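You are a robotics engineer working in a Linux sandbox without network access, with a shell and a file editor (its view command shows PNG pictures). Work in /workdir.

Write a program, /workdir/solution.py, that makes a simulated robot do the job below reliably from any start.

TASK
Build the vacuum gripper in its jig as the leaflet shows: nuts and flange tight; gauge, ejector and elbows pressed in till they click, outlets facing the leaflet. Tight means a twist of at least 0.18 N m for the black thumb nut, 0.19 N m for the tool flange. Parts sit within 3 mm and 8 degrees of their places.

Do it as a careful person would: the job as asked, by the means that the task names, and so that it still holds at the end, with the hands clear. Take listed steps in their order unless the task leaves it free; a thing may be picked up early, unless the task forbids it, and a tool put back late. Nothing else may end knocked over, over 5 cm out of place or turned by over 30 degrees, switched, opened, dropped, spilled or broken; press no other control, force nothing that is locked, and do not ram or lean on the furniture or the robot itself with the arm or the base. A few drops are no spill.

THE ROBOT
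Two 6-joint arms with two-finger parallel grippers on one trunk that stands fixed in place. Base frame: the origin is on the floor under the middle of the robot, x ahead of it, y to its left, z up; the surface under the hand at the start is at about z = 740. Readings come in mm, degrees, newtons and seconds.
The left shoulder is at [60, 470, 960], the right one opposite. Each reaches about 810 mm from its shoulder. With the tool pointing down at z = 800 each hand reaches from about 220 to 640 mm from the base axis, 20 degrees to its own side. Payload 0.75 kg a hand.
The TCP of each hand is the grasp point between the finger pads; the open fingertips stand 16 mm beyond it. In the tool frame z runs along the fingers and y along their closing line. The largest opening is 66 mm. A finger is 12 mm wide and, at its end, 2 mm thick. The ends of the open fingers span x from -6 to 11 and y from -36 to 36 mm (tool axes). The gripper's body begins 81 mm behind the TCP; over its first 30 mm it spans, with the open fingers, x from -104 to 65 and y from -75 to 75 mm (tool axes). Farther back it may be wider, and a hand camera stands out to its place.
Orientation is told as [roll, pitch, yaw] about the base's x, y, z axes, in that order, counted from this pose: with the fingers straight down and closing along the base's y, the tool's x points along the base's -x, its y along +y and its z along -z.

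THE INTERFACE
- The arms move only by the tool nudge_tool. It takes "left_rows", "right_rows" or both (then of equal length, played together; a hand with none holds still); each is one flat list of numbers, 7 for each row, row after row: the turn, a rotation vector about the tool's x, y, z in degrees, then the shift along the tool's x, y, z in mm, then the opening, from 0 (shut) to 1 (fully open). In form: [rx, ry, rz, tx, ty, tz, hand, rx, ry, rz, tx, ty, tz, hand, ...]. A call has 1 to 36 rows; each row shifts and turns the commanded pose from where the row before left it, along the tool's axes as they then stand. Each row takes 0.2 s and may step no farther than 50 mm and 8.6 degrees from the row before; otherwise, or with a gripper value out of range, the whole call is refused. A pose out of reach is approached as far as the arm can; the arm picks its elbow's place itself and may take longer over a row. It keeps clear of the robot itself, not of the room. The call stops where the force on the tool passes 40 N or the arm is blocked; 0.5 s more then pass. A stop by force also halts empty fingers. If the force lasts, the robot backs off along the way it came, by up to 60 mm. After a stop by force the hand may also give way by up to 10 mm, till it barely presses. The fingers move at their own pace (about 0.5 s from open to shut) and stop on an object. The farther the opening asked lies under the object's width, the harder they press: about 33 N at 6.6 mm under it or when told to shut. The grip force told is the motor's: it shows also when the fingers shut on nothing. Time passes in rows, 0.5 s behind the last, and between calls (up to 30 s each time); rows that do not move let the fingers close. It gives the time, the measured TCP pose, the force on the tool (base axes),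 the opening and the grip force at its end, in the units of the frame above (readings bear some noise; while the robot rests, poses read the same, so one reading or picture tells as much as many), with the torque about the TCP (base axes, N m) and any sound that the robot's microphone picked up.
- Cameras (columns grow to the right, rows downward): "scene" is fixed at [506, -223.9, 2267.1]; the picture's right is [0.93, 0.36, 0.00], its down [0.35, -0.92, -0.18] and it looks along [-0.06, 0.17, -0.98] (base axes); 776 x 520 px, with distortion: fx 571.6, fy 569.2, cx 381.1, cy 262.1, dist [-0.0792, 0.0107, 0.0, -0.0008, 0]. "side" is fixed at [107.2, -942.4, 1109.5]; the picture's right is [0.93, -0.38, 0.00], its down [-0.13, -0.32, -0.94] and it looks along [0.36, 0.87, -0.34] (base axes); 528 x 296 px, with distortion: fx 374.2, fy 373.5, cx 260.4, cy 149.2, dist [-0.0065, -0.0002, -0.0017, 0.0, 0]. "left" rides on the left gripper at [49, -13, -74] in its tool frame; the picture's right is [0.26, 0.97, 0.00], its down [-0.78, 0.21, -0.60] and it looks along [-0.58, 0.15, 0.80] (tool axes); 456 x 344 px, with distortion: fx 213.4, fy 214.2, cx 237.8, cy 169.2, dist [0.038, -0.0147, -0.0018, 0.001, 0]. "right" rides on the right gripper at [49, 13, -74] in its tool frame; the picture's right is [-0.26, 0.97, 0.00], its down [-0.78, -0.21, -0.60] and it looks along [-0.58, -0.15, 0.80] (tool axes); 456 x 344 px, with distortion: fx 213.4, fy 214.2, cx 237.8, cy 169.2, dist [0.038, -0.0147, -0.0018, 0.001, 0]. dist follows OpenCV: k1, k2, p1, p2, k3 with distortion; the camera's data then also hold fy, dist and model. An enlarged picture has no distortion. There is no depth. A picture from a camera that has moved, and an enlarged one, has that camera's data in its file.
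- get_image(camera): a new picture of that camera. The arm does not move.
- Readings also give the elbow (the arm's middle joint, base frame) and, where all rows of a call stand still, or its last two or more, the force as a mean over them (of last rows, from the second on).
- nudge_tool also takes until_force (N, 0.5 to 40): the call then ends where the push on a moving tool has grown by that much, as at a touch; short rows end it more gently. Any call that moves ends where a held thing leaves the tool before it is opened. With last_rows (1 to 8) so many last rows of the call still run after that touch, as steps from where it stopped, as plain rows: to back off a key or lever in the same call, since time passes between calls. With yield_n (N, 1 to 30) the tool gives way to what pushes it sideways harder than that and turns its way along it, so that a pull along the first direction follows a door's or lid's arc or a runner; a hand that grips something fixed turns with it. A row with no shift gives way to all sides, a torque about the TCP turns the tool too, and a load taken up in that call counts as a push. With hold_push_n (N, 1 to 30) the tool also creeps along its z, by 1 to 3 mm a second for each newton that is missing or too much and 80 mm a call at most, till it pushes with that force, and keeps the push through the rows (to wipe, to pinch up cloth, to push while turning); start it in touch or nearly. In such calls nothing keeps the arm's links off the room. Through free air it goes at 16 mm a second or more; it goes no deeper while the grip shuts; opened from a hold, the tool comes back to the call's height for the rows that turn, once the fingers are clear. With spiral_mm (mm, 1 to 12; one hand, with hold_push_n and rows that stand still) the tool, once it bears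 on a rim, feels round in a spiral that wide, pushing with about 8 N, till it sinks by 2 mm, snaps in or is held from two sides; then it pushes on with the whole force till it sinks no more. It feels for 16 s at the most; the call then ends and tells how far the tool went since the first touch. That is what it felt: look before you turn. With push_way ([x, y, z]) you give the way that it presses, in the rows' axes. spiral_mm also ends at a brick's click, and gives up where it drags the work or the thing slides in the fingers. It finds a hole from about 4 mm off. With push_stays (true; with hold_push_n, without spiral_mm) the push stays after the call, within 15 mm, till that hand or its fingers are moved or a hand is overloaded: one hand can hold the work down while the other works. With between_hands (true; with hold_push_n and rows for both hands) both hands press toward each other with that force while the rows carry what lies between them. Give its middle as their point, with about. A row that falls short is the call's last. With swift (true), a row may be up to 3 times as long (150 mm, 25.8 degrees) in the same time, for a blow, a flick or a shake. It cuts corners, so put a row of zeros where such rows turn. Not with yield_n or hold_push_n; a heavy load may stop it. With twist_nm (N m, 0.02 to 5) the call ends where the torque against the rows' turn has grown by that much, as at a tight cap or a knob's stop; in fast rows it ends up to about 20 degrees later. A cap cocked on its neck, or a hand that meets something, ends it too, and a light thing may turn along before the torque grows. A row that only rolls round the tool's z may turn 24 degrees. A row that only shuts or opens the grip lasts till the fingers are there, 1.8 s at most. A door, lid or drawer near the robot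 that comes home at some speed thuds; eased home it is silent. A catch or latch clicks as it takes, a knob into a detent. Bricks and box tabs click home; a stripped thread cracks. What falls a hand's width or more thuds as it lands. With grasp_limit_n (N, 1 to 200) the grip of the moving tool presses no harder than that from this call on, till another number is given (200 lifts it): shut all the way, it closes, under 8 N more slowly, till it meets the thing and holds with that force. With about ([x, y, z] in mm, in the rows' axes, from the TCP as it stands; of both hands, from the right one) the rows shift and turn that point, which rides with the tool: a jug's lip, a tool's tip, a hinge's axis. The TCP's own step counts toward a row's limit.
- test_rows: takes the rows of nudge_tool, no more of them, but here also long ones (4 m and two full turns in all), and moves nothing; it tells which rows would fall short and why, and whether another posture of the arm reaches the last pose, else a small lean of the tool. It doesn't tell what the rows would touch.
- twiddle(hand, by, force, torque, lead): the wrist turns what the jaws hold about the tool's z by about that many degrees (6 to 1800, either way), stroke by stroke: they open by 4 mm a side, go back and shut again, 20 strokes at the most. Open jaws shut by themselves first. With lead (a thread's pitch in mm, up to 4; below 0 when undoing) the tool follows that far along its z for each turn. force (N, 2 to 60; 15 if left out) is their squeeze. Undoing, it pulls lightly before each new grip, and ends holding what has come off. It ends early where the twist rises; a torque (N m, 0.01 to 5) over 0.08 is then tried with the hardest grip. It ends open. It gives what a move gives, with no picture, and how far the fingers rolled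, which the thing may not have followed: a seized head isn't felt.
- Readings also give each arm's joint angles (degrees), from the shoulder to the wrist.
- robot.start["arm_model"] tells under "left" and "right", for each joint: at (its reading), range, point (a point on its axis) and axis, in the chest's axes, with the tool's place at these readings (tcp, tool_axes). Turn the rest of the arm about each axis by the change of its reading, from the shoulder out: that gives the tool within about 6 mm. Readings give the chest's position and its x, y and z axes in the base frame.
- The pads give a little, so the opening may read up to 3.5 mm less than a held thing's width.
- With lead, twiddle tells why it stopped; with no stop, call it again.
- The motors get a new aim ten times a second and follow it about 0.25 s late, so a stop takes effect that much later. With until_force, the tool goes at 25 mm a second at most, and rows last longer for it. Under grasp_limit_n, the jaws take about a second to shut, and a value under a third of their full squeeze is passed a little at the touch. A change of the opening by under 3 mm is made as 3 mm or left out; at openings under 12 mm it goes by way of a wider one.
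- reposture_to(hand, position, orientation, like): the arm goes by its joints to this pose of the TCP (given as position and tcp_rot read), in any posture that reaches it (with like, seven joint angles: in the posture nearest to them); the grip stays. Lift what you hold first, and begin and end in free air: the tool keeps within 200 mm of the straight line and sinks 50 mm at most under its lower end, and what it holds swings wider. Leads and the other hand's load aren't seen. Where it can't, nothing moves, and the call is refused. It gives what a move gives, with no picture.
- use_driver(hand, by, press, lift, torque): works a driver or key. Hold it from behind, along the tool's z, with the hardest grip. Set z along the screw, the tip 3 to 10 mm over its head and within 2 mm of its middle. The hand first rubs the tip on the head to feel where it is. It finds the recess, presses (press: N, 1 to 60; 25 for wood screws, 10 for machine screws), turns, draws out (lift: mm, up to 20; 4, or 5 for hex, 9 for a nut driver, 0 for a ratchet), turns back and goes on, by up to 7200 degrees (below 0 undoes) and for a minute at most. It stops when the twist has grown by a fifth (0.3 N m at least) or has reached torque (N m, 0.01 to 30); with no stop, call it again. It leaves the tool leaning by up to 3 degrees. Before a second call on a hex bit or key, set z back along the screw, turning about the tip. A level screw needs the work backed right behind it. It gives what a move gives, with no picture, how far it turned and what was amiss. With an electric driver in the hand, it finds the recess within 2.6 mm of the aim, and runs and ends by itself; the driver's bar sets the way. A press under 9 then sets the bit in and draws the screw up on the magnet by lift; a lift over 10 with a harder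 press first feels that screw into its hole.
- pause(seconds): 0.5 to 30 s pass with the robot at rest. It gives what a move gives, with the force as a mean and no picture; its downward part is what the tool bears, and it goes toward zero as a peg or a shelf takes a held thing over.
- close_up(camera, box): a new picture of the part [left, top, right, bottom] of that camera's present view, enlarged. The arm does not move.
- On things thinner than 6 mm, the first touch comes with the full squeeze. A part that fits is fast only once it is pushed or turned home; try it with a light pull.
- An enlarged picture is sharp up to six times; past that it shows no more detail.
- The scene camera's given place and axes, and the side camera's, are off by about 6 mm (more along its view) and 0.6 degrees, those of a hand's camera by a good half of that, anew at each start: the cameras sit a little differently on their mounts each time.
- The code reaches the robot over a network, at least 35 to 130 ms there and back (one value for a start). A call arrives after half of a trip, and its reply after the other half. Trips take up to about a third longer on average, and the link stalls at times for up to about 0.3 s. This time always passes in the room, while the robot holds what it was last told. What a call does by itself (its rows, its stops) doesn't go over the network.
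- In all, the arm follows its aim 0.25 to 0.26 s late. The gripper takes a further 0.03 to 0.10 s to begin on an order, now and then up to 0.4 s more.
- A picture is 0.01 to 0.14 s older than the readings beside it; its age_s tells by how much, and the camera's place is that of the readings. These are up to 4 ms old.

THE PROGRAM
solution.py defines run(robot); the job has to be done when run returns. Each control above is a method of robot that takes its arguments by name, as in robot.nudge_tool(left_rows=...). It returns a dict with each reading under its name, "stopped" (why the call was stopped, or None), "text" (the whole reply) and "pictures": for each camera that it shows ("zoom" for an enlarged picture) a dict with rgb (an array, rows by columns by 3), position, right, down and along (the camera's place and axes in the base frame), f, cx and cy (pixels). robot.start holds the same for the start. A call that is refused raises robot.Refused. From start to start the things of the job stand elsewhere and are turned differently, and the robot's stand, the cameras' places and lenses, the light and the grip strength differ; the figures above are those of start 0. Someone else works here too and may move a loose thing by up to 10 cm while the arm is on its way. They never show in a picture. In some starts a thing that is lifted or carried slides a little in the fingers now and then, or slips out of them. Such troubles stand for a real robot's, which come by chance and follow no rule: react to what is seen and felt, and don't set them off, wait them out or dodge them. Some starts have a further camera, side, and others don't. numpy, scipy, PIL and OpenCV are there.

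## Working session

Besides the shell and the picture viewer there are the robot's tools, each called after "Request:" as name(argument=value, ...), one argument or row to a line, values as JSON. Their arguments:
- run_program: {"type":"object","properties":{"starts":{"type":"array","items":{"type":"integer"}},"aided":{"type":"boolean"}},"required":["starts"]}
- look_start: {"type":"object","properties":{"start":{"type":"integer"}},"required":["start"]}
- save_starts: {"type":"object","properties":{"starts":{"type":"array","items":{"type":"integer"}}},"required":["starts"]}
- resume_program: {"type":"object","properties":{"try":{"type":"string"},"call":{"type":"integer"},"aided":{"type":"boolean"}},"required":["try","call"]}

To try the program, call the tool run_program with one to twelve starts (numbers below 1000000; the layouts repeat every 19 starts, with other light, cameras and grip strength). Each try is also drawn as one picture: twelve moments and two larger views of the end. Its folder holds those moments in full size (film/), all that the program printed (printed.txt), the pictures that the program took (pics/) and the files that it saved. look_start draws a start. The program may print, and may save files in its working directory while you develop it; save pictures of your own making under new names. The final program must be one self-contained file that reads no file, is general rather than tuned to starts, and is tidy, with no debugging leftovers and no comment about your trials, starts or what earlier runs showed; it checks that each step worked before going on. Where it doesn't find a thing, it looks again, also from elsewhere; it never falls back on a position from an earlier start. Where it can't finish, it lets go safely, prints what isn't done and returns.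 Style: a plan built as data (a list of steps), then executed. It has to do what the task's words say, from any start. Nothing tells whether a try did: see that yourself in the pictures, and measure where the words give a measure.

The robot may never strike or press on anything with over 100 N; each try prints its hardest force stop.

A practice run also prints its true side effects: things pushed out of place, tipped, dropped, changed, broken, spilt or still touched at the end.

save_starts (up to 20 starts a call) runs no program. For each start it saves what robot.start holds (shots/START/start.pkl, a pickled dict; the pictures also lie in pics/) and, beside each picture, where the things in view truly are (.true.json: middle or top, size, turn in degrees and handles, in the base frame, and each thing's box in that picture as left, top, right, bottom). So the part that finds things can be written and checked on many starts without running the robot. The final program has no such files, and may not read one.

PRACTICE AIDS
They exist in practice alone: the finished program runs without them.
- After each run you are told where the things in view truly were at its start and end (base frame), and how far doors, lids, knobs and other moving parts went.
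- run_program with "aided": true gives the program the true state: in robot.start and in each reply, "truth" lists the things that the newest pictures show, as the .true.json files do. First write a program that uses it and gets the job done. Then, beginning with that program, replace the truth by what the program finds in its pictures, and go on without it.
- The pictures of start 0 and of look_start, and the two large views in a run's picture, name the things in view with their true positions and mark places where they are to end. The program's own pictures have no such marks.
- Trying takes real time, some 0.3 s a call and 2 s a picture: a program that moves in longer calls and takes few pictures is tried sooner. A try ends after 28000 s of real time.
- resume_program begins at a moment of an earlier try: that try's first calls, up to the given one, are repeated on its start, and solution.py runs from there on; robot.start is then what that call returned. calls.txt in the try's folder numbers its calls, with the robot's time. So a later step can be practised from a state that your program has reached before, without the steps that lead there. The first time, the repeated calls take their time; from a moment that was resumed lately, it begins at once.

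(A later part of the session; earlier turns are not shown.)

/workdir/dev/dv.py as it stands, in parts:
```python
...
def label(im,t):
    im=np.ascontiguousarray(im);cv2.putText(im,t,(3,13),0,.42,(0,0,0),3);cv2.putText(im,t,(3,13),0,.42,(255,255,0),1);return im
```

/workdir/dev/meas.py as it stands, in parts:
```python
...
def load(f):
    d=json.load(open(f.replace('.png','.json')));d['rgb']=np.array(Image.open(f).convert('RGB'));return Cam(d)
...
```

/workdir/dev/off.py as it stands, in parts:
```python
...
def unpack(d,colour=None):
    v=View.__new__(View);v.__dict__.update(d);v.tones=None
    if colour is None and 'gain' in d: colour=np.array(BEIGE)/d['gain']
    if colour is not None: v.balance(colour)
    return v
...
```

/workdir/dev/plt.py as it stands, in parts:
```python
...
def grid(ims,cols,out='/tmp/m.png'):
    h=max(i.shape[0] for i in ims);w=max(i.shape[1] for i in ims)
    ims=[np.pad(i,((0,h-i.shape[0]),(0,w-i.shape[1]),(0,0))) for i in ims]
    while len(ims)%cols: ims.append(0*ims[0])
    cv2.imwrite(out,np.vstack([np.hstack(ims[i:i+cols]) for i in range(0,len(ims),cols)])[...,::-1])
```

```bash
cd /workdir; cat src/c_vision.py src/d_survey.py
```

```text
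# ---------------------------------------------------------------------------- pictures

def tone(rgb):
    """Brightness and two colour differences."""
    mix = np.array([[1 / 3, 1.2, -0.6], [1 / 3, -1.2, -0.6], [1 / 3, 0.0, 1.2]], np.float32)
    return np.asarray(rgb, np.float32) @ mix


class View:
    """A picture and the camera that took it."""

    def __init__(self, rgb, T, focal, centre, distortion=(0, 0, 0, 0, 0)):
        self.rgb, self.T = rgb, T
        self.focal, self.centre = np.array(focal, float), np.array(centre, float)
        self.distortion = np.array(distortion, float)
        self.size = np.array(rgb.shape[1::-1])
        self.tones = None

    @classmethod
    def of(cls, picture):
        axes = np.array([picture['right'], picture['down'], picture['along']], float).T
        T = pose(Rotation.from_matrix(axes).as_matrix(), picture['position'] - BENCH)
        return cls(picture['rgb'], T, (picture['f'], picture.get('fy', picture['f'])),
                   (picture['cx'], picture['cy']), picture.get('dist', np.zeros(5)))

    @property
    def eye(self):
        return self.T[:3, 3]

    def project(self, points):
        local = (np.asarray(points, float) - self.eye) @ self.T[:3, :3]
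        x, y = (local[..., i] / np.maximum(local[..., 2], 1.0) for i in (0, 1))
        k1, k2, p1, p2, k3 = self.distortion
        r = np.minimum(x * x + y * y, 2.5)
        gain = 1 + r * (k1 + r * (k2 + r * k3))
        bent = np.stack([x * gain + 2 * p1 * x * y + p2 * (r + 2 * x * x),
                         y * gain + 2 * p2 * x * y + p1 * (r + 2 * y * y)], -1)
        return bent * self.focal + self.centre

    def rays(self, pixels):
        flat = (np.asarray(pixels, float).reshape(-1, 2) - self.centre) / self.focal
        if self.distortion.any() and len(flat):
            flat = cv2.undistortPoints(flat[:, None], np.eye(3), self.distortion)[:, 0]
        return unit(np.c_[flat, np.ones(len(flat))] @ self.T[:3, :3].T)

    def on_plane(self, pixels, height=0.0):
        rays = self.rays(pixels)
        return self.eye + rays * (height - self.eye[2]) / np.minimum(rays[:, 2:], -1e-3)

    def scale(self, point):
        """Pixels for each mm at that point."""
        return self.focal[0] / max((point - self.eye) @ self.T[:3, 2], 20.0)

    def holds(self, pixels, margin=3):
        return ((pixels > margin) & (pixels < self.size - 1 - margin)).all(-1)

    def balance(self, bench_colour):
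        """Scales the colours so that the bench top gets its reference colour."""
        self.gain = np.float32(np.array(BEIGE) / np.maximum(bench_colour, 20))
        self.tones = cv2.GaussianBlur(tone(self.rgb * self.gain), (0, 0), 0.7)

    def expect(self, colours):
        """The tones that these colours take in this picture."""
        return tone(np.minimum(colours, 255 * self.gain))

    def sample(self, pixels, image=None):
        grid = np.asarray(pixels, np.float32).reshape(len(pixels), -1, 2)
        image = self.tones if image is None else image
        values = cv2.remap(image, grid[..., 0], grid[..., 1], cv2.INTER_LINEAR, borderMode=cv2.BORDER_REPLICATE)
        return values.reshape(pixels.shape[:-1] + (3,))


def cast(eye, rays, things):
    """For each ray: how far it goes, the colour it meets and the index of that thing (-1: the bench)."""
    depth = np.where(rays[:, 2] < -1e-3, -eye[2] / np.minimum(rays[:, 2], -1e-3), 1e6)
    colour = np.tile(np.array(BEIGE, float), (len(rays), 1))
    owner = np.full(len(rays), -1)
    for index, thing in enumerate(things):
        origin, ways = carry(inverse(thing.T), eye), rays @ thing.T[:3, :3]
        offsets = thing.shape.centres - origin
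        near = (ways @ offsets.T > 0) & ((offsets ** 2).sum(1) - (ways @ offsets.T) ** 2 < thing.shape.radii ** 2)
        for k in np.flatnonzero(near.any(0)):
            solid, chosen = thing.shape.solids[k], np.flatnonzero(near[:, k])
            slope = ways[chosen] @ solid.normals.T
            reach = (solid.offsets - solid.normals @ origin) / np.where(abs(slope) < 1e-9, 1e-9, slope)
            entries = np.where(slope < 0, reach, -np.inf)
            entry = entries.max(1)
            hit = (entry > 0) & (entry < np.where(slope >= 0, reach, np.inf).min(1)) & (entry < depth[chosen])
            upward = solid.normals[entries[hit].argmax(1)] @ thing.T[2, :3]
            chosen = chosen[hit]
            depth[chosen], owner[chosen] = entry[hit], index
            colour[chosen] = solid.side + (solid.top - solid.side) * np.maximum(upward, -0.3)[:, None]
    return depth, colour, owner


@dataclass
class Outline:
    """Points on the visible edges of a thing (in its frame), with their normals and contrasts in a picture."""
    points: np.ndarray
    pixels: np.ndarray
    normals: np.ndarray
    contrasts: np.ndarray


def outline(view, thing, others, most=400):
    shape = thing.shape
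    eye = carry(inverse(thing.T), view.eye)
    facing = ((eye - shape.edge_ends[:, :1]) * shape.edge_normals).sum(-1) > 0
    ends = shape.edge_ends[(facing[:, 0] != facing[:, 1]) | (facing.all(1) & shape.edge_sharp)]
    tips = view.project(carry(thing.T, ends))
    lengths = norm(ends[:, 1] - ends[:, 0]) * (view.holds(tips, -view.size[0]).any(1))
    total = np.r_[0, np.cumsum(lengths)]
    count = int(np.clip(total[-1] * view.scale(thing.T[:3, 3]) / 2.5, 20, most))
    along = (np.arange(count) + 0.5) / count * total[-1]
    which = np.clip(np.searchsorted(total, along) - 1, 0, len(ends) - 1)
    ways = unit(ends[which, 1] - ends[which, 0])
    points = ends[which, 0] + ways * (along - total[which])[:, None]
    placed = carry(thing.T, points)
    pixels = view.project(placed)
    normals = unit(view.project(carry(thing.T, points + 0.05 * ways)) - pixels)[:, ::-1] * [1, -1]
    keep = view.holds(pixels)
    points, placed, pixels, normals = points[keep], placed[keep], pixels[keep], normals[keep]
    sides = np.r_[pixels + 1.2 * normals, pixels - 1.2 * normals, pixels]
    depth, colour, _ = cast(view.eye, view.rays(sides), [thing, *others])
    ahead, behind, _ = np.split(view.expect(colour), 3)
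    beyond = (depth - np.tile(norm(placed - view.eye), 3)).reshape(3, -1)
    leeway = 3 + 4 / view.scale(thing.middle)
    keep = (beyond[2] > -0.8) & (beyond[:2].min(0) > -leeway) & (norm(ahead - behind) > 22)
    return Outline(points[keep], pixels[keep], normals[keep], (ahead - behind)[keep])


def match_edges(view, line, reach):
    """Searches along each normal for the expected contrast; gives the offsets and which were found."""
    spacing = max(0.5, reach / 10)
    steps = np.arange(-np.ceil(reach / spacing) - 2, np.ceil(reach / spacing) + 3) * spacing
    strip = view.sample(line.pixels[:, None] + steps[:, None] * line.normals[:, None])
    rise = (strip[:, 2:] - strip[:, :-2]) / (2 * spacing)
    slope = (rise * unit(line.contrasts)[:, None]).sum(-1)
    before, here, after = slope[:, :-2], slope[:, 1:-1], slope[:, 2:]
    steps, enough = steps[2:-2], 1.5 + 0.03 * norm(line.contrasts)[:, None]
    peaks = (here >= before) & (here > after) & (here > enough) & (here > 0.4 * norm(rise[:, 1:-1]))
    merit = peaks * np.minimum(here, 5 * enough) * np.exp(-(steps / reach) ** 2)
    pick = np.arange(len(merit)), merit.argmax(1)
    bend = np.minimum(before[pick] - 2 * here[pick] + after[pick], -1e-6)
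    offsets = steps[pick[1]] + spacing * np.clip(0.5 * (before[pick] - after[pick]) / bend, -1, 1)
    return offsets, merit[pick] > 0


def slide_outline(view, line, reach):
    """The shift in the picture, up to reach pixels, that lays an outline best on the picture's edges."""
    spacing = max(1.0, reach / 16)
    blurred = cv2.GaussianBlur(view.tones, (0, 0), 0.7 * spacing)
    steps = np.arange(-reach, reach + 0.1, spacing)
    shifts = np.stack(np.meshgrid(steps, steps), -1).reshape(-1, 2)
    few = slice(None, None, len(line.pixels) // 150 + 1)
    spots, across = line.pixels[few, None] + shifts, spacing * line.normals[few, None]
    rise = view.sample(spots + across, blurred) - view.sample(spots - across, blurred)
    agree = (rise * unit(line.contrasts[few])[:, None]).sum(-1) / (norm(rise) + 12)
    merit = (agree * view.holds(spots)).mean(0) * (1 - 0.08 * (norm(shifts) / reach) ** 2)
    return shifts[merit.argmax()], merit.max()


@dataclass
class Fit:
    """A measured pose, the share of the outline that was found and the information about its twist."""
    T: np.ndarray
    share: float = 0.0
    count: int = 0
    information: np.ndarray = None


def track(views, thing, others, spread, frame=None, search=0.0, reach=2.5):
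    """Fits the pose of a thing to its edges in the pictures.

    spread tells how far it may be off, as a twist in frame (at its middle, with the world's axes,
    unless given). search is how far to look for it first, reach how far to look for each edge.
    """
    frame = shift(*thing.middle) if frame is None else frame
    spread, local = np.array(spread, float), inverse(frame) @ thing.T
    placed = lambda twist: frame @ from_twist(twist) @ local
    twist, fit = np.zeros(6), Fit(thing.T)
    for stage in ([search] if search else []) + [reach, 0.6 * reach, 0.4 * reach, 0.0, 0.0]:
        rough = bool(search) and stage == search
        search, moved, data, count = 0.0, thing.at(placed(twist)), [], 0
        for view in views:
            line = outline(view, moved, others)
            if len(line.points) < 8:
                continue
            window = max(stage * view.scale(moved.middle), 2.0)
            if rough:
                offsets = line.normals @ slide_outline(view, line, window)[0]
                found, window = np.ones(len(offsets), bool), 4.0
            else:
                offsets, found = match_edges(view, line, window)
            count += len(found)
            data.append((view, line.points[found], line.normals[found],
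                         (line.pixels * line.normals).sum(1)[found] + offsets[found], np.full(found.sum(), window)))
        if sum(len(item[1]) for item in data) < 8:
            return Fit(thing.T)
        windows = np.concatenate([item[4] for item in data])

        def misfit(twist):
            T = placed(twist)
            return np.concatenate([(view.project(carry(T, points)) * normals).sum(1) - aims
                                   for view, points, normals, aims, _ in data])

        errors = misfit(twist)
        slopes = np.stack([misfit(twist + 0.01 * e) - errors for e in np.eye(6)], 1) / 0.01
        step = np.zeros(6)
        for width in (1.0, 0.5, 0.3, 0.25):
            weights = 1 / (1 + ((errors + slopes @ step) / (width * windows)) ** 2) / (0.25 * windows) ** 2
            weights *= min(1.0, 40 / len(weights))
            information = slopes.T @ (slopes * weights[:, None])
            step = -np.linalg.solve(information + np.diag(spread ** -2), slopes.T @ (weights * errors) + twist / spread ** 2)
        twist = twist + step
        fit = Fit(placed(twist), (abs(errors + slopes @ step) < 1.2).sum() / count, count, information)
    return fit

# ---------------------------------------------------------------------------- the map from the scene camera

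AREA = (150.0, 950.0), (-740.0, 740.0)
GRAIN = 0.7


def overhead(eye, rgb=None):
    """A view straight down from that place that covers the working area."""
    (near, far), (right, left) = AREA
    if rgb is None:
        rgb = np.zeros((int((far - near) / GRAIN), int((left - right) / GRAIN), 3), np.uint8)
    axes = np.array([[0, -1, 0], [-1, 0, 0], [0, 0, -1]])
    return View(rgb, pose(axes, eye), [eye[2] / GRAIN] * 2, ((left - eye[1]) / GRAIN, (far - eye[0]) / GRAIN))


def stitch(tiles):
    """Joins enlarged pictures of one camera into an overhead view."""
    view = overhead(tiles[0].eye)
    total, weights = np.zeros(view.rgb.shape, np.float32), np.zeros(view.rgb.shape[:2], np.float32)
    for tile in tiles:
        corners = np.array([[0, 0], [1, 0], [1, 1], [0, 1]]) * (tile.size - 1)
        warp = cv2.getPerspectiveTransform(np.float32(corners), np.float32(view.project(tile.on_plane(corners))))
        ramps = [np.minimum(np.arange(n), np.arange(n)[::-1]) for n in tile.size]
        weight = cv2.warpPerspective(np.float32(np.minimum(ramps[0], ramps[1][:, None])), warp, view.size)
        total += cv2.warpPerspective(tile.rgb, warp, view.size) * weight[..., None]
        weights += weight
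    view.rgb = np.uint8(total / np.maximum(weights, 1e-3)[..., None] + 0.5)
    middle = view.project([(x, y, 0) for x in range(280, 680, 10) for y in range(-560, 560, 10)])
    view.balance(np.median(view.sample(middle, view.rgb), 0))
    return view


def scan(robot):
    """Takes enlarged scene pictures over the whole working area and joins them."""
    scene = View.of(robot.start['pictures']['scene'])
    grid = [(x, y, 0) for x in np.linspace(*AREA[0], 30) for y in np.linspace(*AREA[1], 50)]
    pixels = scene.project(grid)
    pixels = pixels[scene.holds(pixels, 0)]
    size = scene.size / np.clip(1 / (GRAIN * scene.scale(np.array([450.0, 0, 0]))), 2, 6)
    low, high = np.maximum(pixels.min(0) - 4, 0), np.minimum(pixels.max(0) + 4, scene.size)
    starts = [np.linspace(a, b - s, int(np.ceil((b - a - s) / (0.92 * s))) + 1) for a, b, s in zip(low, high, size)]
    tiles = []
    for corner in itertools.product(*starts):
        if (abs(pixels - corner - size / 2) < size / 2).all(1).any():
            window = [float(value) for value in (*corner, *(corner + size))]
            tiles.append(View.of(robot.close_up(camera='scene', box=window)['pictures']['zoom']))
    return stitch(tiles)


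def render(view, things, pixels):
    _, colour, owner = cast(view.eye, view.rays(pixels), things)
    return view.expect(colour).reshape(pixels.shape[:2] + (3,)), owner.reshape(pixels.shape[:2])


def find_large(view, kind, yaws, known, centre=(480, 0)):
    """Finds a large flat thing anywhere in an overhead view by its whole look."""
    step, shape = 5, SHAPES[kind]
    image = cv2.resize(view.tones, None, fx=1 / step, fy=1 / step, interpolation=cv2.INTER_AREA)
    for thing in known:
        covered = cv2.convexHull(np.int32(view.project(carry(thing.T, thing.shape.corners)) / step))
        cv2.fillConvexPoly(image, covered, tone(BEIGE).tolist())
    image = np.clip(image - tone(BEIGE), -70, 70)
    margin, found = 40, []
    image = cv2.copyMakeBorder(image, *[margin] * 4, cv2.BORDER_CONSTANT)
    for yaw in yaws:
        thing = Thing(kind, shape, shift(*centre) @ turn('z', yaw))
        corners = view.project(carry(thing.T, shape.corners))
        low, high = corners.min(0) - 4 * step, corners.max(0) + 4 * step
        grid = np.stack(np.meshgrid(*(np.arange(a, b, step / 2) for a, b in zip(low, high))), -1)
        look = cv2.resize(render(view, [thing], grid)[0], None, fx=0.5, fy=0.5, interpolation=cv2.INTER_AREA)
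        look = np.clip(look - tone(BEIGE), -70, 70)
        mask = cv2.dilate(np.float32(norm(look) > 5), np.ones((7, 7)))
        product = cv2.matchTemplate(image, look, cv2.TM_CCORR)
        power = cv2.matchTemplate((image ** 2).sum(-1), mask, cv2.TM_CCORR) + 100 * mask.sum()
        _, likeness, _, corner = cv2.minMaxLoc(product / np.sqrt(power * (look ** 2).sum()))
        moved = (np.array(corner) - margin + 0.25) * step - low
        way = np.diff(view.on_plane([low, low + moved], shape.middle[2]), axis=0)[0]
        found.append((likeness, thing.at(shift(*way) @ thing.T)))
    fits = []
    for _, thing in sorted(found, key=lambda item: -item[0])[:3]:
        fits.append(track([view], thing, known, (10, 10, 0.01, 0.01, 0.01, 5), reach=12))
        fits[-1] = track([view], thing.at(fits[-1].T), known, (3, 3, 0.01, 0.01, 0.01, 2))
    best = max(fits, key=lambda fit: fit.share * fit.count)
    return Thing(kind, shape, best.T), best
```

```bash
cd /workdir; cat src/e_arm.py; cat dev/dv.py dev/off.py
```

```text
# ---------------------------------------------------------------------------- the arms

UPPER_ARM, FOREARM, TOOL = 305.8, 300.0, 200.0
PLAY = np.array([0.15, 0.75, 0.5, 0.22, 0.2, 0.28])
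SAG = np.array([0.0, 0.5, 0.3, 0.0, 0.3, 0.0])
OPEN = 66.0


def forward(q):
    """The tool's pose from the shoulder; q may be a stack of joint angles."""
    q = np.moveaxis(q, -1, 0)
    return (turn('z', q[0]) @ turn('y', q[1]) @ shift(z=UPPER_ARM) @ turn('y', q[2]) @ shift(z=FOREARM)
            @ turn('z', q[3]) @ turn('y', q[4]) @ turn('z', q[5]) @ shift(z=TOOL))


def backward(T):
    """The joint angles for a pose from the shoulder. Out of reach, the elbow angle is negative."""
    x, y, z = np.moveaxis(T[..., :3, 3] - TOOL * T[..., :3, 2], -1, 0)
    cosine = (x * x + y * y + z * z - UPPER_ARM ** 2 - FOREARM ** 2) / (2 * UPPER_ARM * FOREARM)
    elbow = np.arccos(np.clip(cosine, -1, 1))
    shoulder = np.arctan2(np.hypot(x, y), z) - np.arctan2(FOREARM * np.sin(elbow), UPPER_ARM + FOREARM * np.cos(elbow))
    swing, shoulder, elbow = np.degrees([np.arctan2(y, x), shoulder, elbow])
    M = turn('y', -shoulder - elbow) @ turn('z', -swing) @ T
    wrist = np.degrees([np.arctan2(M[..., 1, 2], M[..., 0, 2]), np.arccos(np.clip(M[..., 2, 2], -1, 1)),
                        np.arctan2(M[..., 2, 1], -M[..., 2, 0])])
    return np.stack([swing, shoulder, np.where(cosine > 1, -90.0, elbow), *wrist], -1)


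def strain(q):
    """Zero for an easy posture, growing toward the joints' limits and infinite beyond them."""
    low, high = np.array([-100, -60, 17, -115, 14, -165]), np.array([100, 80, 150, 115, 121, 165])
    room = np.minimum(q - low, high - q)
    cost = (np.clip(1 - room / np.array([15, 5, 28, 40, 18, 30]), 0, 1) ** 2).sum(-1)
    return np.where(room.min(-1) < 0, np.inf, cost)


class Arm:
    """One arm. Its joints have offsets, found by calibration, and play, taken up by leading the command."""

    def __init__(self, robot, side):
        self.robot, self.side, self.sign = robot, side, 1 if side == 'left' else -1
        self.shoulder = np.add(robot.start['arm_model'][side]['point'][1], robot.start['chest position']) - BENCH
        self.read(robot.start)
        self.lens = View.of(robot.start['pictures'][side])
        self.errors, self.sightings = np.zeros(16), []
        self.mount = inverse(self.hand) @ self.lens.T
        self.bench_colour = np.array(BEIGE)
        self.lead, self.opening = np.zeros(6), OPEN
        self.load = None

    def read(self, reply):
        self.reply = reply
        rotation = Rotation.from_euler('xyz', reply[f'{self.side}_tcp_rot'], degrees=True).as_matrix()
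        self.q = backward(pose(rotation, reply[f'{self.side}_position'] - BENCH - self.shoulder) @ DOWN)
        self.width = reply[f'{self.side}_width']
        return reply

    def place_of(self, q, errors=None):
        """Where the hand truly is at these joint readings."""
        errors = self.errors if errors is None else errors
        true = q + np.r_[errors[:5], 0] + self.droop(q, errors)
        return shift(*self.shoulder + errors[5:8]) @ forward(true) @ from_twist(errors[8:14])

    def joints_for(self, T):
        true = backward(shift(*-self.shoulder - self.errors[5:8]) @ T @ inverse(from_twist(self.errors[8:14])))
        q = true - np.r_[self.errors[:5], 0]
        return q - self.droop(q, self.errors)

    @staticmethod
    def droop(q, errors):
        """The bend of shoulder and elbow under the arm's own weight."""
        upper, fore = np.sin(np.radians(q[..., 1])), np.sin(np.radians(q[..., 1] + q[..., 2]))
        return np.stack([0 * upper, errors[14] * (upper + 0.6 * fore), errors[15] * fore, *[0 * upper] * 3], -1)

    @property
    def hand(self):
        return self.place_of(self.q)

    # ------------------------------------------------------------------------ moving

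    def rows_for(self, commands, opening):
        poses = forward(np.array(commands) - SAG)
        steps = [to_twist(step) for step in inverse(poses[:-1]) @ poses[1:]]
        return [float(value) for step in steps for value in (*step[3:], *step[:3], np.clip(opening / OPEN, 0, 1))]

    def follow(self, path, opening=None, free=True, **options):
        """Plays a list of joint readings, one to a row. Unless free, what the hand falls short of stays as a push."""
        self.opening = self.opening if opening is None else opening
        for first in range(0, len(path), 36):
            at, lead, way = self.q, self.lead, np.zeros(6)
            commands = [at + lead]
            for q in path[first:first + 36]:
                moving = abs(q - at) > 0.03
                way = np.where(moving, np.sign(q - at), way)
                lead = np.where(moving, way * np.maximum(way * lead, 0.7 * PLAY), lead)
                at = np.where(moving, q, at)
                commands.append(q + lead)
            before = self.q
            self.read(self.robot.nudge_tool(**{f'{self.side}_rows': self.rows_for(commands, self.opening)}, **options))
            self.lead = commands[-1] - self.q
            if free or self.reply['stopped']:
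                went = (way != 0) & (abs(self.q - before) > 0.15)
                self.lead = np.where(went, way * PLAY, np.clip(self.lead, -2 * PLAY, 2 * PLAY))
            if self.reply['stopped']:
                break
        return self.reply

    def spaced(self, start, goal, pace=32.0):
        """Rows for a move by the joints."""
        trail = forward(np.linspace(start, goal, 9))
        steps = np.array([to_twist(step) for step in inverse(trail[:-1]) @ trail[1:]])
        count = 8 * max(norm(steps[:, :3]).max() / pace, norm(steps[:, 3:]).max() / 5.5)
        return list(np.linspace(start, goal, int(count) + 2)[1:])

    def straight(self, goal, pace=12.0, start=None):
        """Rows for a straight move of the hand."""
        start = self.hand if start is None else start
        step = to_twist(inverse(start) @ goal)
        count = int(max(norm(step[:3]) / pace, norm(step[3:]) / 5.0)) + 1
        path = self.joints_for(np.array([between(start, goal, (k + 1) / count) for k in range(count)]))
        if path[:, 2].min() < 4:
            raise Trouble('out of reach')
        return list(path)

    def miss(self, goal, point):
        hand = self.hand
        return np.r_[carry(goal, point) - carry(hand, point), to_twist(goal @ inverse(hand))[3:]]

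    def correction(self, goal, point, weights):
        """Joint readings that bring a point of the hand to its goal, sparing joints that would have to reverse."""
        hand = self.hand
        nudged = self.place_of(self.q + 0.1 * np.eye(6))
        slopes = np.array([np.r_[carry(T, point) - carry(hand, point), to_twist(T @ inverse(hand))[3:]]
                           for T in nudged]).T / 0.1
        slopes, wanted = slopes * weights[:, None], self.miss(goal, point) * weights
        damping = np.full(6, 0.02)
        for _ in range(3):
            change = np.linalg.solve(slopes.T @ slopes + np.diag(damping), slopes.T @ wanted)
            slack = np.maximum(0.7 * PLAY - np.sign(change) * self.lead, 0)
            damping = np.maximum(damping, 0.05 * slack / (abs(change) + 0.02) * (slopes ** 2).sum(0) * (slack > abs(change)))
        return self.q + change

    def settle(self, goal, point=(0, 0, 0), across=0.4, along=1.0, angle=0.7, tries=6):
        """Corrects until the point is within these bounds of its goal; tells whether it got there."""
        weights = 1 / np.array([across, across, along, angle, angle, angle])
        for attempt in range(tries + 1):
            miss = self.miss(goal, point) * weights
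            if max(norm(miss[:2]), abs(miss[2]), norm(miss[3:])) < 1:
                return True
            if attempt < tries:
                self.follow(self.spaced(self.q, self.correction(goal, point, weights), 12.0))
        return False

    def grip(self, opening, **options):
        self.follow([self.q], opening, free=False, **options)

    # ------------------------------------------------------------------------ keeping clear

    def balls(self, hands, width, load=None):
        balls = gripper_balls(round(width))
        if load is not None:
            points = carry(load.T, load.shape.skin)
            balls = np.vstack([balls, np.c_[points, np.ones(len(points))]])
        centres = np.concatenate([carry(T, balls[:, :3]) for T in hands])
        return centres, np.tile(balls[:, 3], len(hands))

    def room(self, hands, width, things, load=None, limit=60.0):
        centres, radii = self.balls(hands, width, load)
        return clearance(centres, radii, things, min(limit, (centres[:, 2] - radii).min()))

    def raised(self, q, height, radius=590.0):
        """The posture with the hand at that height at least and the wrist drawn in to that distance at most."""
        T = self.place_of(q)
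        T[2, 3] = max(T[2, 3], height)
        wrist = T[:3, 3] - TOOL * T[:3, 2] - self.shoulder
        span = np.sqrt(max(radius ** 2 - wrist[2] ** 2, 1e4))
        T[:2, 3] -= wrist[:2] * max(0.0, 1 - span / norm(wrist[:2]))
        return self.joints_for(T)

    def travel(self, goal, things, opening=None):
        """Goes to a posture through free air, by the lowest way that keeps well clear."""
        width = max(self.width, opening or 0)
        ends = self.room(self.place_of(np.array([self.q, goal])), width, things, self.load)
        routes = [[goal]] + [[self.raised(self.q, *way), self.raised(goal, *way), goal]
                             for way in ((150, 590), (200, 590), (250, 580), (280, 480), (320, 420))]
        best = -np.inf, None
        for route in routes:
            legs = list(zip([self.q] + route, route))
            trail = np.array([q for a, b in legs for q in self.spaced(a, b, 14.0)])
            hands = self.place_of(trail)
            apart = np.minimum(norm(hands[:, :3, 3] - self.hand[:3, 3]), norm(hands[:, :3, 3] - hands[-1, :3, 3]))
            needs = np.minimum(min(ends, 25.0) - 4 + 0.25 * apart, 30.0).round(-1).clip(min(ends, 25.0) - 4)
            spare = min(self.room(hands[needs == need], width, things, self.load) - need for need in set(needs))
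            best = max(best, (spare, legs), key=lambda item: item[0])
            if spare >= 0:
                break
        if best[0] < -8:
            raise Trouble('no clear way')
        if self.follow([q for a, b in best[1] for q in self.spaced(a, b)], opening)['stopped']:
            raise Trouble('stopped on the way')

    def tucked(self, swing):
        T = shift(*self.shoulder[:2]) @ turn('z', swing) @ shift(360, 0, 280) @ DOWN
        return self.joints_for(T)

    def park(self, things):
        """Swings the arm out to its side, clear of the other arm and of the scene camera's view."""
        if self.sign * self.q[0] < 80:
            self.travel(self.tucked(self.q[0]), things)
            self.follow(self.spaced(self.q, self.tucked(88 * self.sign), 42.0))

    def wake(self):
        if self.sign * self.q[0] > 40:
            self.follow(self.spaced(self.q, self.tucked(10 * self.sign), 42.0))

    # ------------------------------------------------------------------------ seeing

    def look(self, things, points=None):
        """A picture of the hand camera, enlarged round the points if any, placed by the calibration."""
        if points is None:
            picture = self.robot.get_image(camera=self.side)['pictures'][self.side]
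        else:
            self.lens.T = self.hand @ self.mount
            pixels, size = self.lens.project(points), self.lens.size
            half = np.clip((np.ptp(pixels, axis=0) / size).max() * 0.55 + 0.03, 0.17, 0.5) * size
            middle = np.clip((pixels.min(0) + pixels.max(0)) / 2, half, size - half)
            window = [float(value) for value in (*(middle - half), *(middle + half))]
            picture = self.robot.close_up(camera=self.side, box=window)['pictures']['zoom']
        view = View.of(picture)
        view.T, view.q, view.width = self.hand @ self.mount, self.q, self.width
        pixels = np.stack(np.meshgrid(*(np.linspace(5, n - 5, 30) for n in view.size)), -1).reshape(-1, 2)
        spots = view.on_plane(pixels)
        bare = cast(view.eye, view.rays(pixels), things + fingers(self.hand, self.width))[2] < 0
        bare &= (abs(spots[:, 0] - 520) < 270) & (abs(spots[:, 1]) < 620)
        if bare.sum() > 25:
            colours = view.sample(pixels[bare], view.rgb)
            self.bench_colour = np.median(colours[colours.sum(1) >= np.percentile(colours.sum(1), 35)], 0)
        view.balance(self.bench_colour)
        return view

    # ------------------------------------------------------------------------ calibrating

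    def viewpoints(self, jig, things, count):
        """Postures, as different as can be, from which the hand camera sees much of the jig."""
        random = np.random.default_rng(0).uniform(-1, 1, (6, 1500))
        aims = jig.T[:3, 3] + [-70, 110 * self.sign, 200] + random[:3].T * [130, 230, 45]
        hands = turn('z', 95 * random[3] - 40 * self.sign) @ turn('y', 28 * random[4]) @ turn('x', 25 * random[5]) @ DOWN
        hands[:, :3, 3] = aims
        marks = carry(jig.T, [(0, y, 20) for y in range(-180, 181, 30)])
        choices = []
        for hand, q in zip(hands, self.joints_for(hands)):
            self.lens.T = hand @ self.mount
            pixels = self.lens.project(marks)
            seen = self.lens.holds(pixels, 25) & (pixels[:, 1] < 110 + 1.4 * np.maximum(70 - abs(pixels[:, 0] - 240), 0))
            if seen.sum() >= 6 and strain(q) < 0.7 and hand[0, 3] > 270 and self.room([hand], OPEN, things, limit=70) >= 60:
                choices.append((seen.sum() * self.lens.scale(marks[seen].mean(0)), q))
        if len(choices) < count:
            raise Trouble('no view of the jig')
        pool = np.array([q for _, q in sorted(choices, key=lambda item: -item[0])])
        chosen = [pool[0]]
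        while len(chosen) < count:
            apart = norm((pool[:, None] - chosen) / [12, 20, 25, 25, 25, 60]).min(1)
            chosen.append(pool[apart.argmax()])
        ordered = [chosen.pop(0)]
        while chosen:
            ordered.append(chosen.pop(int(norm(np.array(chosen) - ordered[-1]).argmin())))
        return ordered

    def sight(self, view, jig, things):
        """Adds the camera's pose as the jig shows it, and fits the arm's errors to all such sightings."""
        unsure = len(self.sightings) < 3
        view.T = self.place_of(view.q) @ self.mount
        others = things + fingers(self.place_of(view.q), view.width)
        fits = []
        for roll in (0, -3, 3, -6, 6) if unsure else (0,):
            guess = jig.at(view.T @ turn('z', roll) @ inverse(view.T) @ jig.T)
            fit = track([view], guess, others, (15, 15, 15, 5, 5, 3), view.T, search=60 if unsure else 25, reach=7)
            fits.append(track([view], jig.at(fit.T), others, (9, 9, 9, 3, 3, 3), view.T, reach=3))
        fit = max(fits, key=lambda fit: fit.share * fit.count)
        if fit.share > 0.55 and fit.count > 60:
            covariance = inverse(fit.information + 1e-4 * np.eye(6)) + np.diag([0.3] * 3 + [0.05] * 3) ** 2
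            seen = jig.T @ inverse(fit.T) @ view.T
            self.sightings.append((view.q, seen, np.linalg.cholesky(inverse(covariance)).T))
            self.fit_errors()
        return fit

    def fit_errors(self):
        usual = np.array([2.5] * 5 + [12, 12, 6] + [4, 4, 4, 0.7, 0.7, 2.5] + [0.4, 0.4])
        qs = np.array([q for q, _, _ in self.sightings])

        def misfit(errors):
            cameras = self.place_of(qs, errors) @ self.mount
            return np.concatenate([root @ to_twist(inverse(camera) @ seen)
                                   for camera, (_, seen, root) in zip(cameras, self.sightings)] + [errors / usual])

        result = least_squares(misfit, self.errors, loss='soft_l1', f_scale=2.0, x_scale=usual)
        self.errors = result.x
        return result.fun[:-len(usual)].reshape(-1, 6)

import sys, glob, pickle, time
sys.path.insert(0,'/workdir/dev')
for _f in sorted(glob.glob('/workdir/src/*.py')): exec(compile(open(_f).read(),_f,'exec'))
from plt import grid, panel
np.set_printoptions(precision=2,suppress=True,linewidth=200)
def show(view,things,others=(),k=1.,crop=None,dots=True):
    im=view.rgb
    x0=y0=0
    if crop is not None:
        c=view.project(crop[0]);r=crop[1]*view.scale(np.array(crop[0]));x0,y0=c-r;k=crop[2]/(2*r)
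        im=cv2.warpAffine(im,np.array([[k,0,(.5-x0)*k-.5],[0,k,(.5-y0)*k-.5]]),(crop[2],crop[2]),flags=cv2.INTER_CUBIC)
    else: im=cv2.resize(im,None,fx=k,fy=k,interpolation=cv2.INTER_CUBIC if k>=1 else cv2.INTER_AREA)
    im=np.ascontiguousarray(im)
    for t in things:
        line=outline(view,t,[o for o in list(things)+list(others) if o is not t])
        if not len(line.points): continue
        off,ok=match_edges(view,line,2.)
        for (u,v),g in zip(line.pixels,ok&(abs(off)<1.2)):
            cv2.circle(im,(int(round(((u-x0+.5)*k-.5)*4)),int(round(((v-y0+.5)*k-.5)*4))),3,(0,255,0) if g else (255,0,0),-1,cv2.LINE_AA,2)
    return im
def label(im,t):
    im=np.ascontiguousarray(im);cv2.putText(im,t,(3,13),0,.42,(0,0,0),3);cv2.putText(im,t,(3,13),0,.42,(255,255,0),1);return im
from dv import *
import json
def tiles(s):
    f=glob.glob('/workdir/runs/00[67]_start%d/log.pkl'%s)[0]
    return [View.of(e[2]) for e in pickle.load(open(f,'rb')) if e[0]=='zoom']
def truth(s):
    return json.load(open('/workdir/shots/%d/pics/000_scene.true.json'%(s%19)))['things']
class Rb: pass
def unpack(d,colour=None):
    v=View.__new__(View);v.__dict__.update(d);v.tones=None
    if colour is None and 'gain' in d: colour=np.array(BEIGE)/d['gain']
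    if colour is not None: v.balance(colour)
    return v
def load_cal(path):
    D=pickle.load(open(path+'/data.pkl','rb'));rb=Rb();rb.start=D['start'];D['rb']=rb
    v=unpack(D['scan']);m=v.project([(x,y,0) for x in range(280,680,10) for y in range(-560,560,10)]);v.balance(np.median(v.sample(m,v.rgb),0));D['scan']=v
    D['known']=[Thing(k,SHAPES[k],T) for k,T in D['known']]
    for s in ('left','right'):
        c=D[s+'_colour'];D[s]=[(unpack(a,c),b and unpack(b,c)) for a,b in D[s]]
    return D
def mosaics():
    for s,(rgb,eye,kn) in pickle.load(open('/tmp/mos.pkl','rb')).items():
        v=overhead(eye,rgb);m=v.project([(x,y,0) for x in range(280,680,10) for y in range(-560,560,10)]);v.bench=np.median(v.sample(m,v.rgb),0);v.balance(v.bench)
        yield s,v,[Thing(k,SHAPES[k],T) for k,T in kn]
```

```bash
cd /workdir; ls runs start0/pics shots/0 pics | head -120; cat solution.py; ls /tmp/*.pkl /tmp/*.png | head -50
```

```text
pics:

runs:
002_start0
003_start0
004_start0
005_start0
006_start19
006_start20
006_start21
006_start22
006_start23
006_start24
006_start25
006_start26
006_start27
006_start28
007_start29
007_start30
007_start31
007_start32
007_start33
007_start34
007_start35
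007_start36
007_start37
008_start0
009_start0
009_start20
010_start0
010_start21
010_start43
010_start66
011_start0
012_start0

shots/0:
pics
start.pkl

start0/pics:
000_left.json
000_left.png
000_right.json
000_right.png
000_scene.json
000_scene.png
000_side.json
000_side.png
import sys; sys.path.insert(0,'/workdir/dev')
from off import *
def run(robot):
    L=Arm(robot,'left');L.park([]);a=Arm(robot,'right');a.park([]);a.wake()
    H=shift(*a.shoulder[:2])@turn('z',25)@shift(520,0,150)@DOWN
    q0=a.joints_for(H);a.travel(q0,[]);cmd=q0+a.lead;out=[]
    def go(c):
        nonlocal cmd
        r=a.read(robot.nudge_tool(right_rows=a.rows_for([cmd,c],66)));cmd=c;return r
    for j in range(6):
        base=cmd.copy();amp=(1.,2.,1.6,1.2,1.,1.2)[j]
        for s in np.r_[np.linspace(0,amp,9)[1:],np.linspace(amp,-amp,25)[1:],np.linspace(-amp,amp*.6,20)[1:],0]:
            r=go(base+s*np.eye(6)[j]);out.append((j,s,a.q.copy(),r['right_joint angles'],r['right_position']))
    pickle.dump(out,open('ramp.pkl','wb'))
/tmp/cal1.pkl
/tmp/cal2.pkl
/tmp/m.png
/tmp/m2.png
/tmp/m3.png
/tmp/mos.pkl
/tmp/mos0.png
/tmp/mos1.png
/tmp/mos10.png
/tmp/mos11.png
/tmp/mos12.png
/tmp/mos13.png
/tmp/mos14.png
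/tmp/mos15.png
/tmp/mos16.png
/tmp/mos17.png
/tmp/mos18.png
/tmp/mos2.png
/tmp/mos3.png
/tmp/mos4.png
/tmp/mos5.png
/tmp/mos6.png
/tmp/mos7.png
/tmp/mos8.png
/tmp/mos9.png
```

View /workdir/start0/pics/000_scene.png

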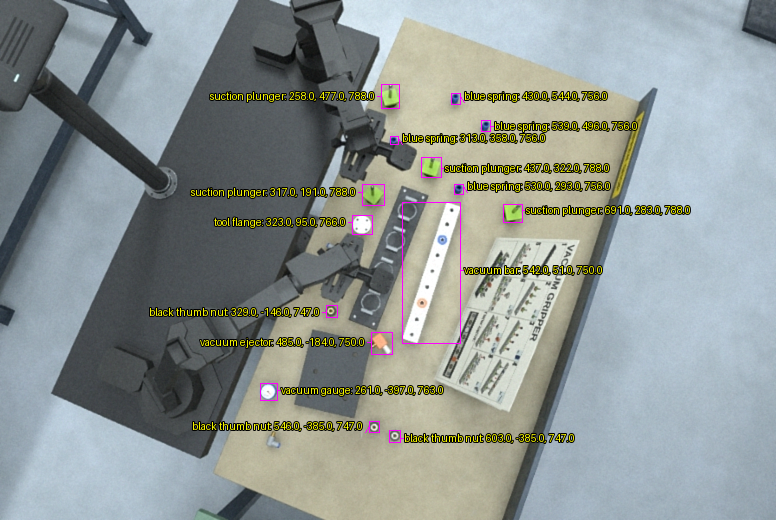

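```bash
cd /workdir; cat dev/plt.py; cat > /tmp/a.py <<'E'
import sys; sys.path.insert(0,'/workdir/dev')
from off import *
D=pickle.load(open('/workdir/runs/011_start0/close.pkl','rb'))
ims=[]
for k in ['plunger','spring','flange','nut','ejector','gauge','elbow']:
    for d in D[k]:
        v=unpack(d); ims.append(label(cv2.resize(v.rgb,(342,258),interpolation=cv2.INTER_AREA),k))
grid(ims,4)
print(v.rgb.shape, v.focal)
E
python3 /tmp/a.py
```

```text
import numpy as np, cv2
COL=[(220,0,0),(0,150,0),(0,0,220),(200,130,0),(0,160,160),(170,0,170),(0,0,0),(120,120,120)]
def panel(series,w=230,h=190,title='',line=False):
    im=np.full((h,w,3),255,np.uint8);X=np.concatenate([s[0] for s in series]);Y=np.concatenate([s[1] for s in series])
    x0,x1,y0,y1=X.min(),X.max()+1e-9,Y.min(),Y.max()+1e-9
    f=lambda x,y:(int(30+(x-x0)/(x1-x0)*(w-40)),int(h-15-(y-y0)/(y1-y0)*(h-30)))
    if x0<0<x1: cv2.line(im,f(0,y0),f(0,y1),(200,200,200))
    if y0<0<y1: cv2.line(im,f(x0,0),f(x1,0),(200,200,200))
    for i,(x,y) in enumerate(series):
        pts=[f(a,b) for a,b in zip(x,y)]
        for p in pts: cv2.circle(im,p,1 if len(pts)>200 else 2,COL[i%8],-1)
        if line: cv2.polylines(im,[np.array(pts)],False,COL[i%8])
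    for t,p in (('%.3g'%x0,(28,h-3)),('%.3g'%x1,(w-38,h-3)),('%.3g'%y0,(0,h-15)),('%.3g'%y1,(0,14)),(title,(60,10))): cv2.putText(im,t,p,0,.33,(0,0,0))
    cv2.rectangle(im,(0,0),(w-1,h-1),(150,150,150));return im
def grid(ims,cols,out='/tmp/m.png'):
    h=max(i.shape[0] for i in ims);w=max(i.shape[1] for i in ims)
    ims=[np.pad(i,((0,h-i.shape[0]),(0,w-i.shape[1]),(0,0))) for i in ims]
    while len(ims)%cols: ims.append(0*ims[0])
    cv2.imwrite(out,np.vstack([np.hstack(ims[i:i+cols]) for i in range(0,len(ims),cols)])[...,::-1])
(347, 456, 3) [631.6 631.6]
```

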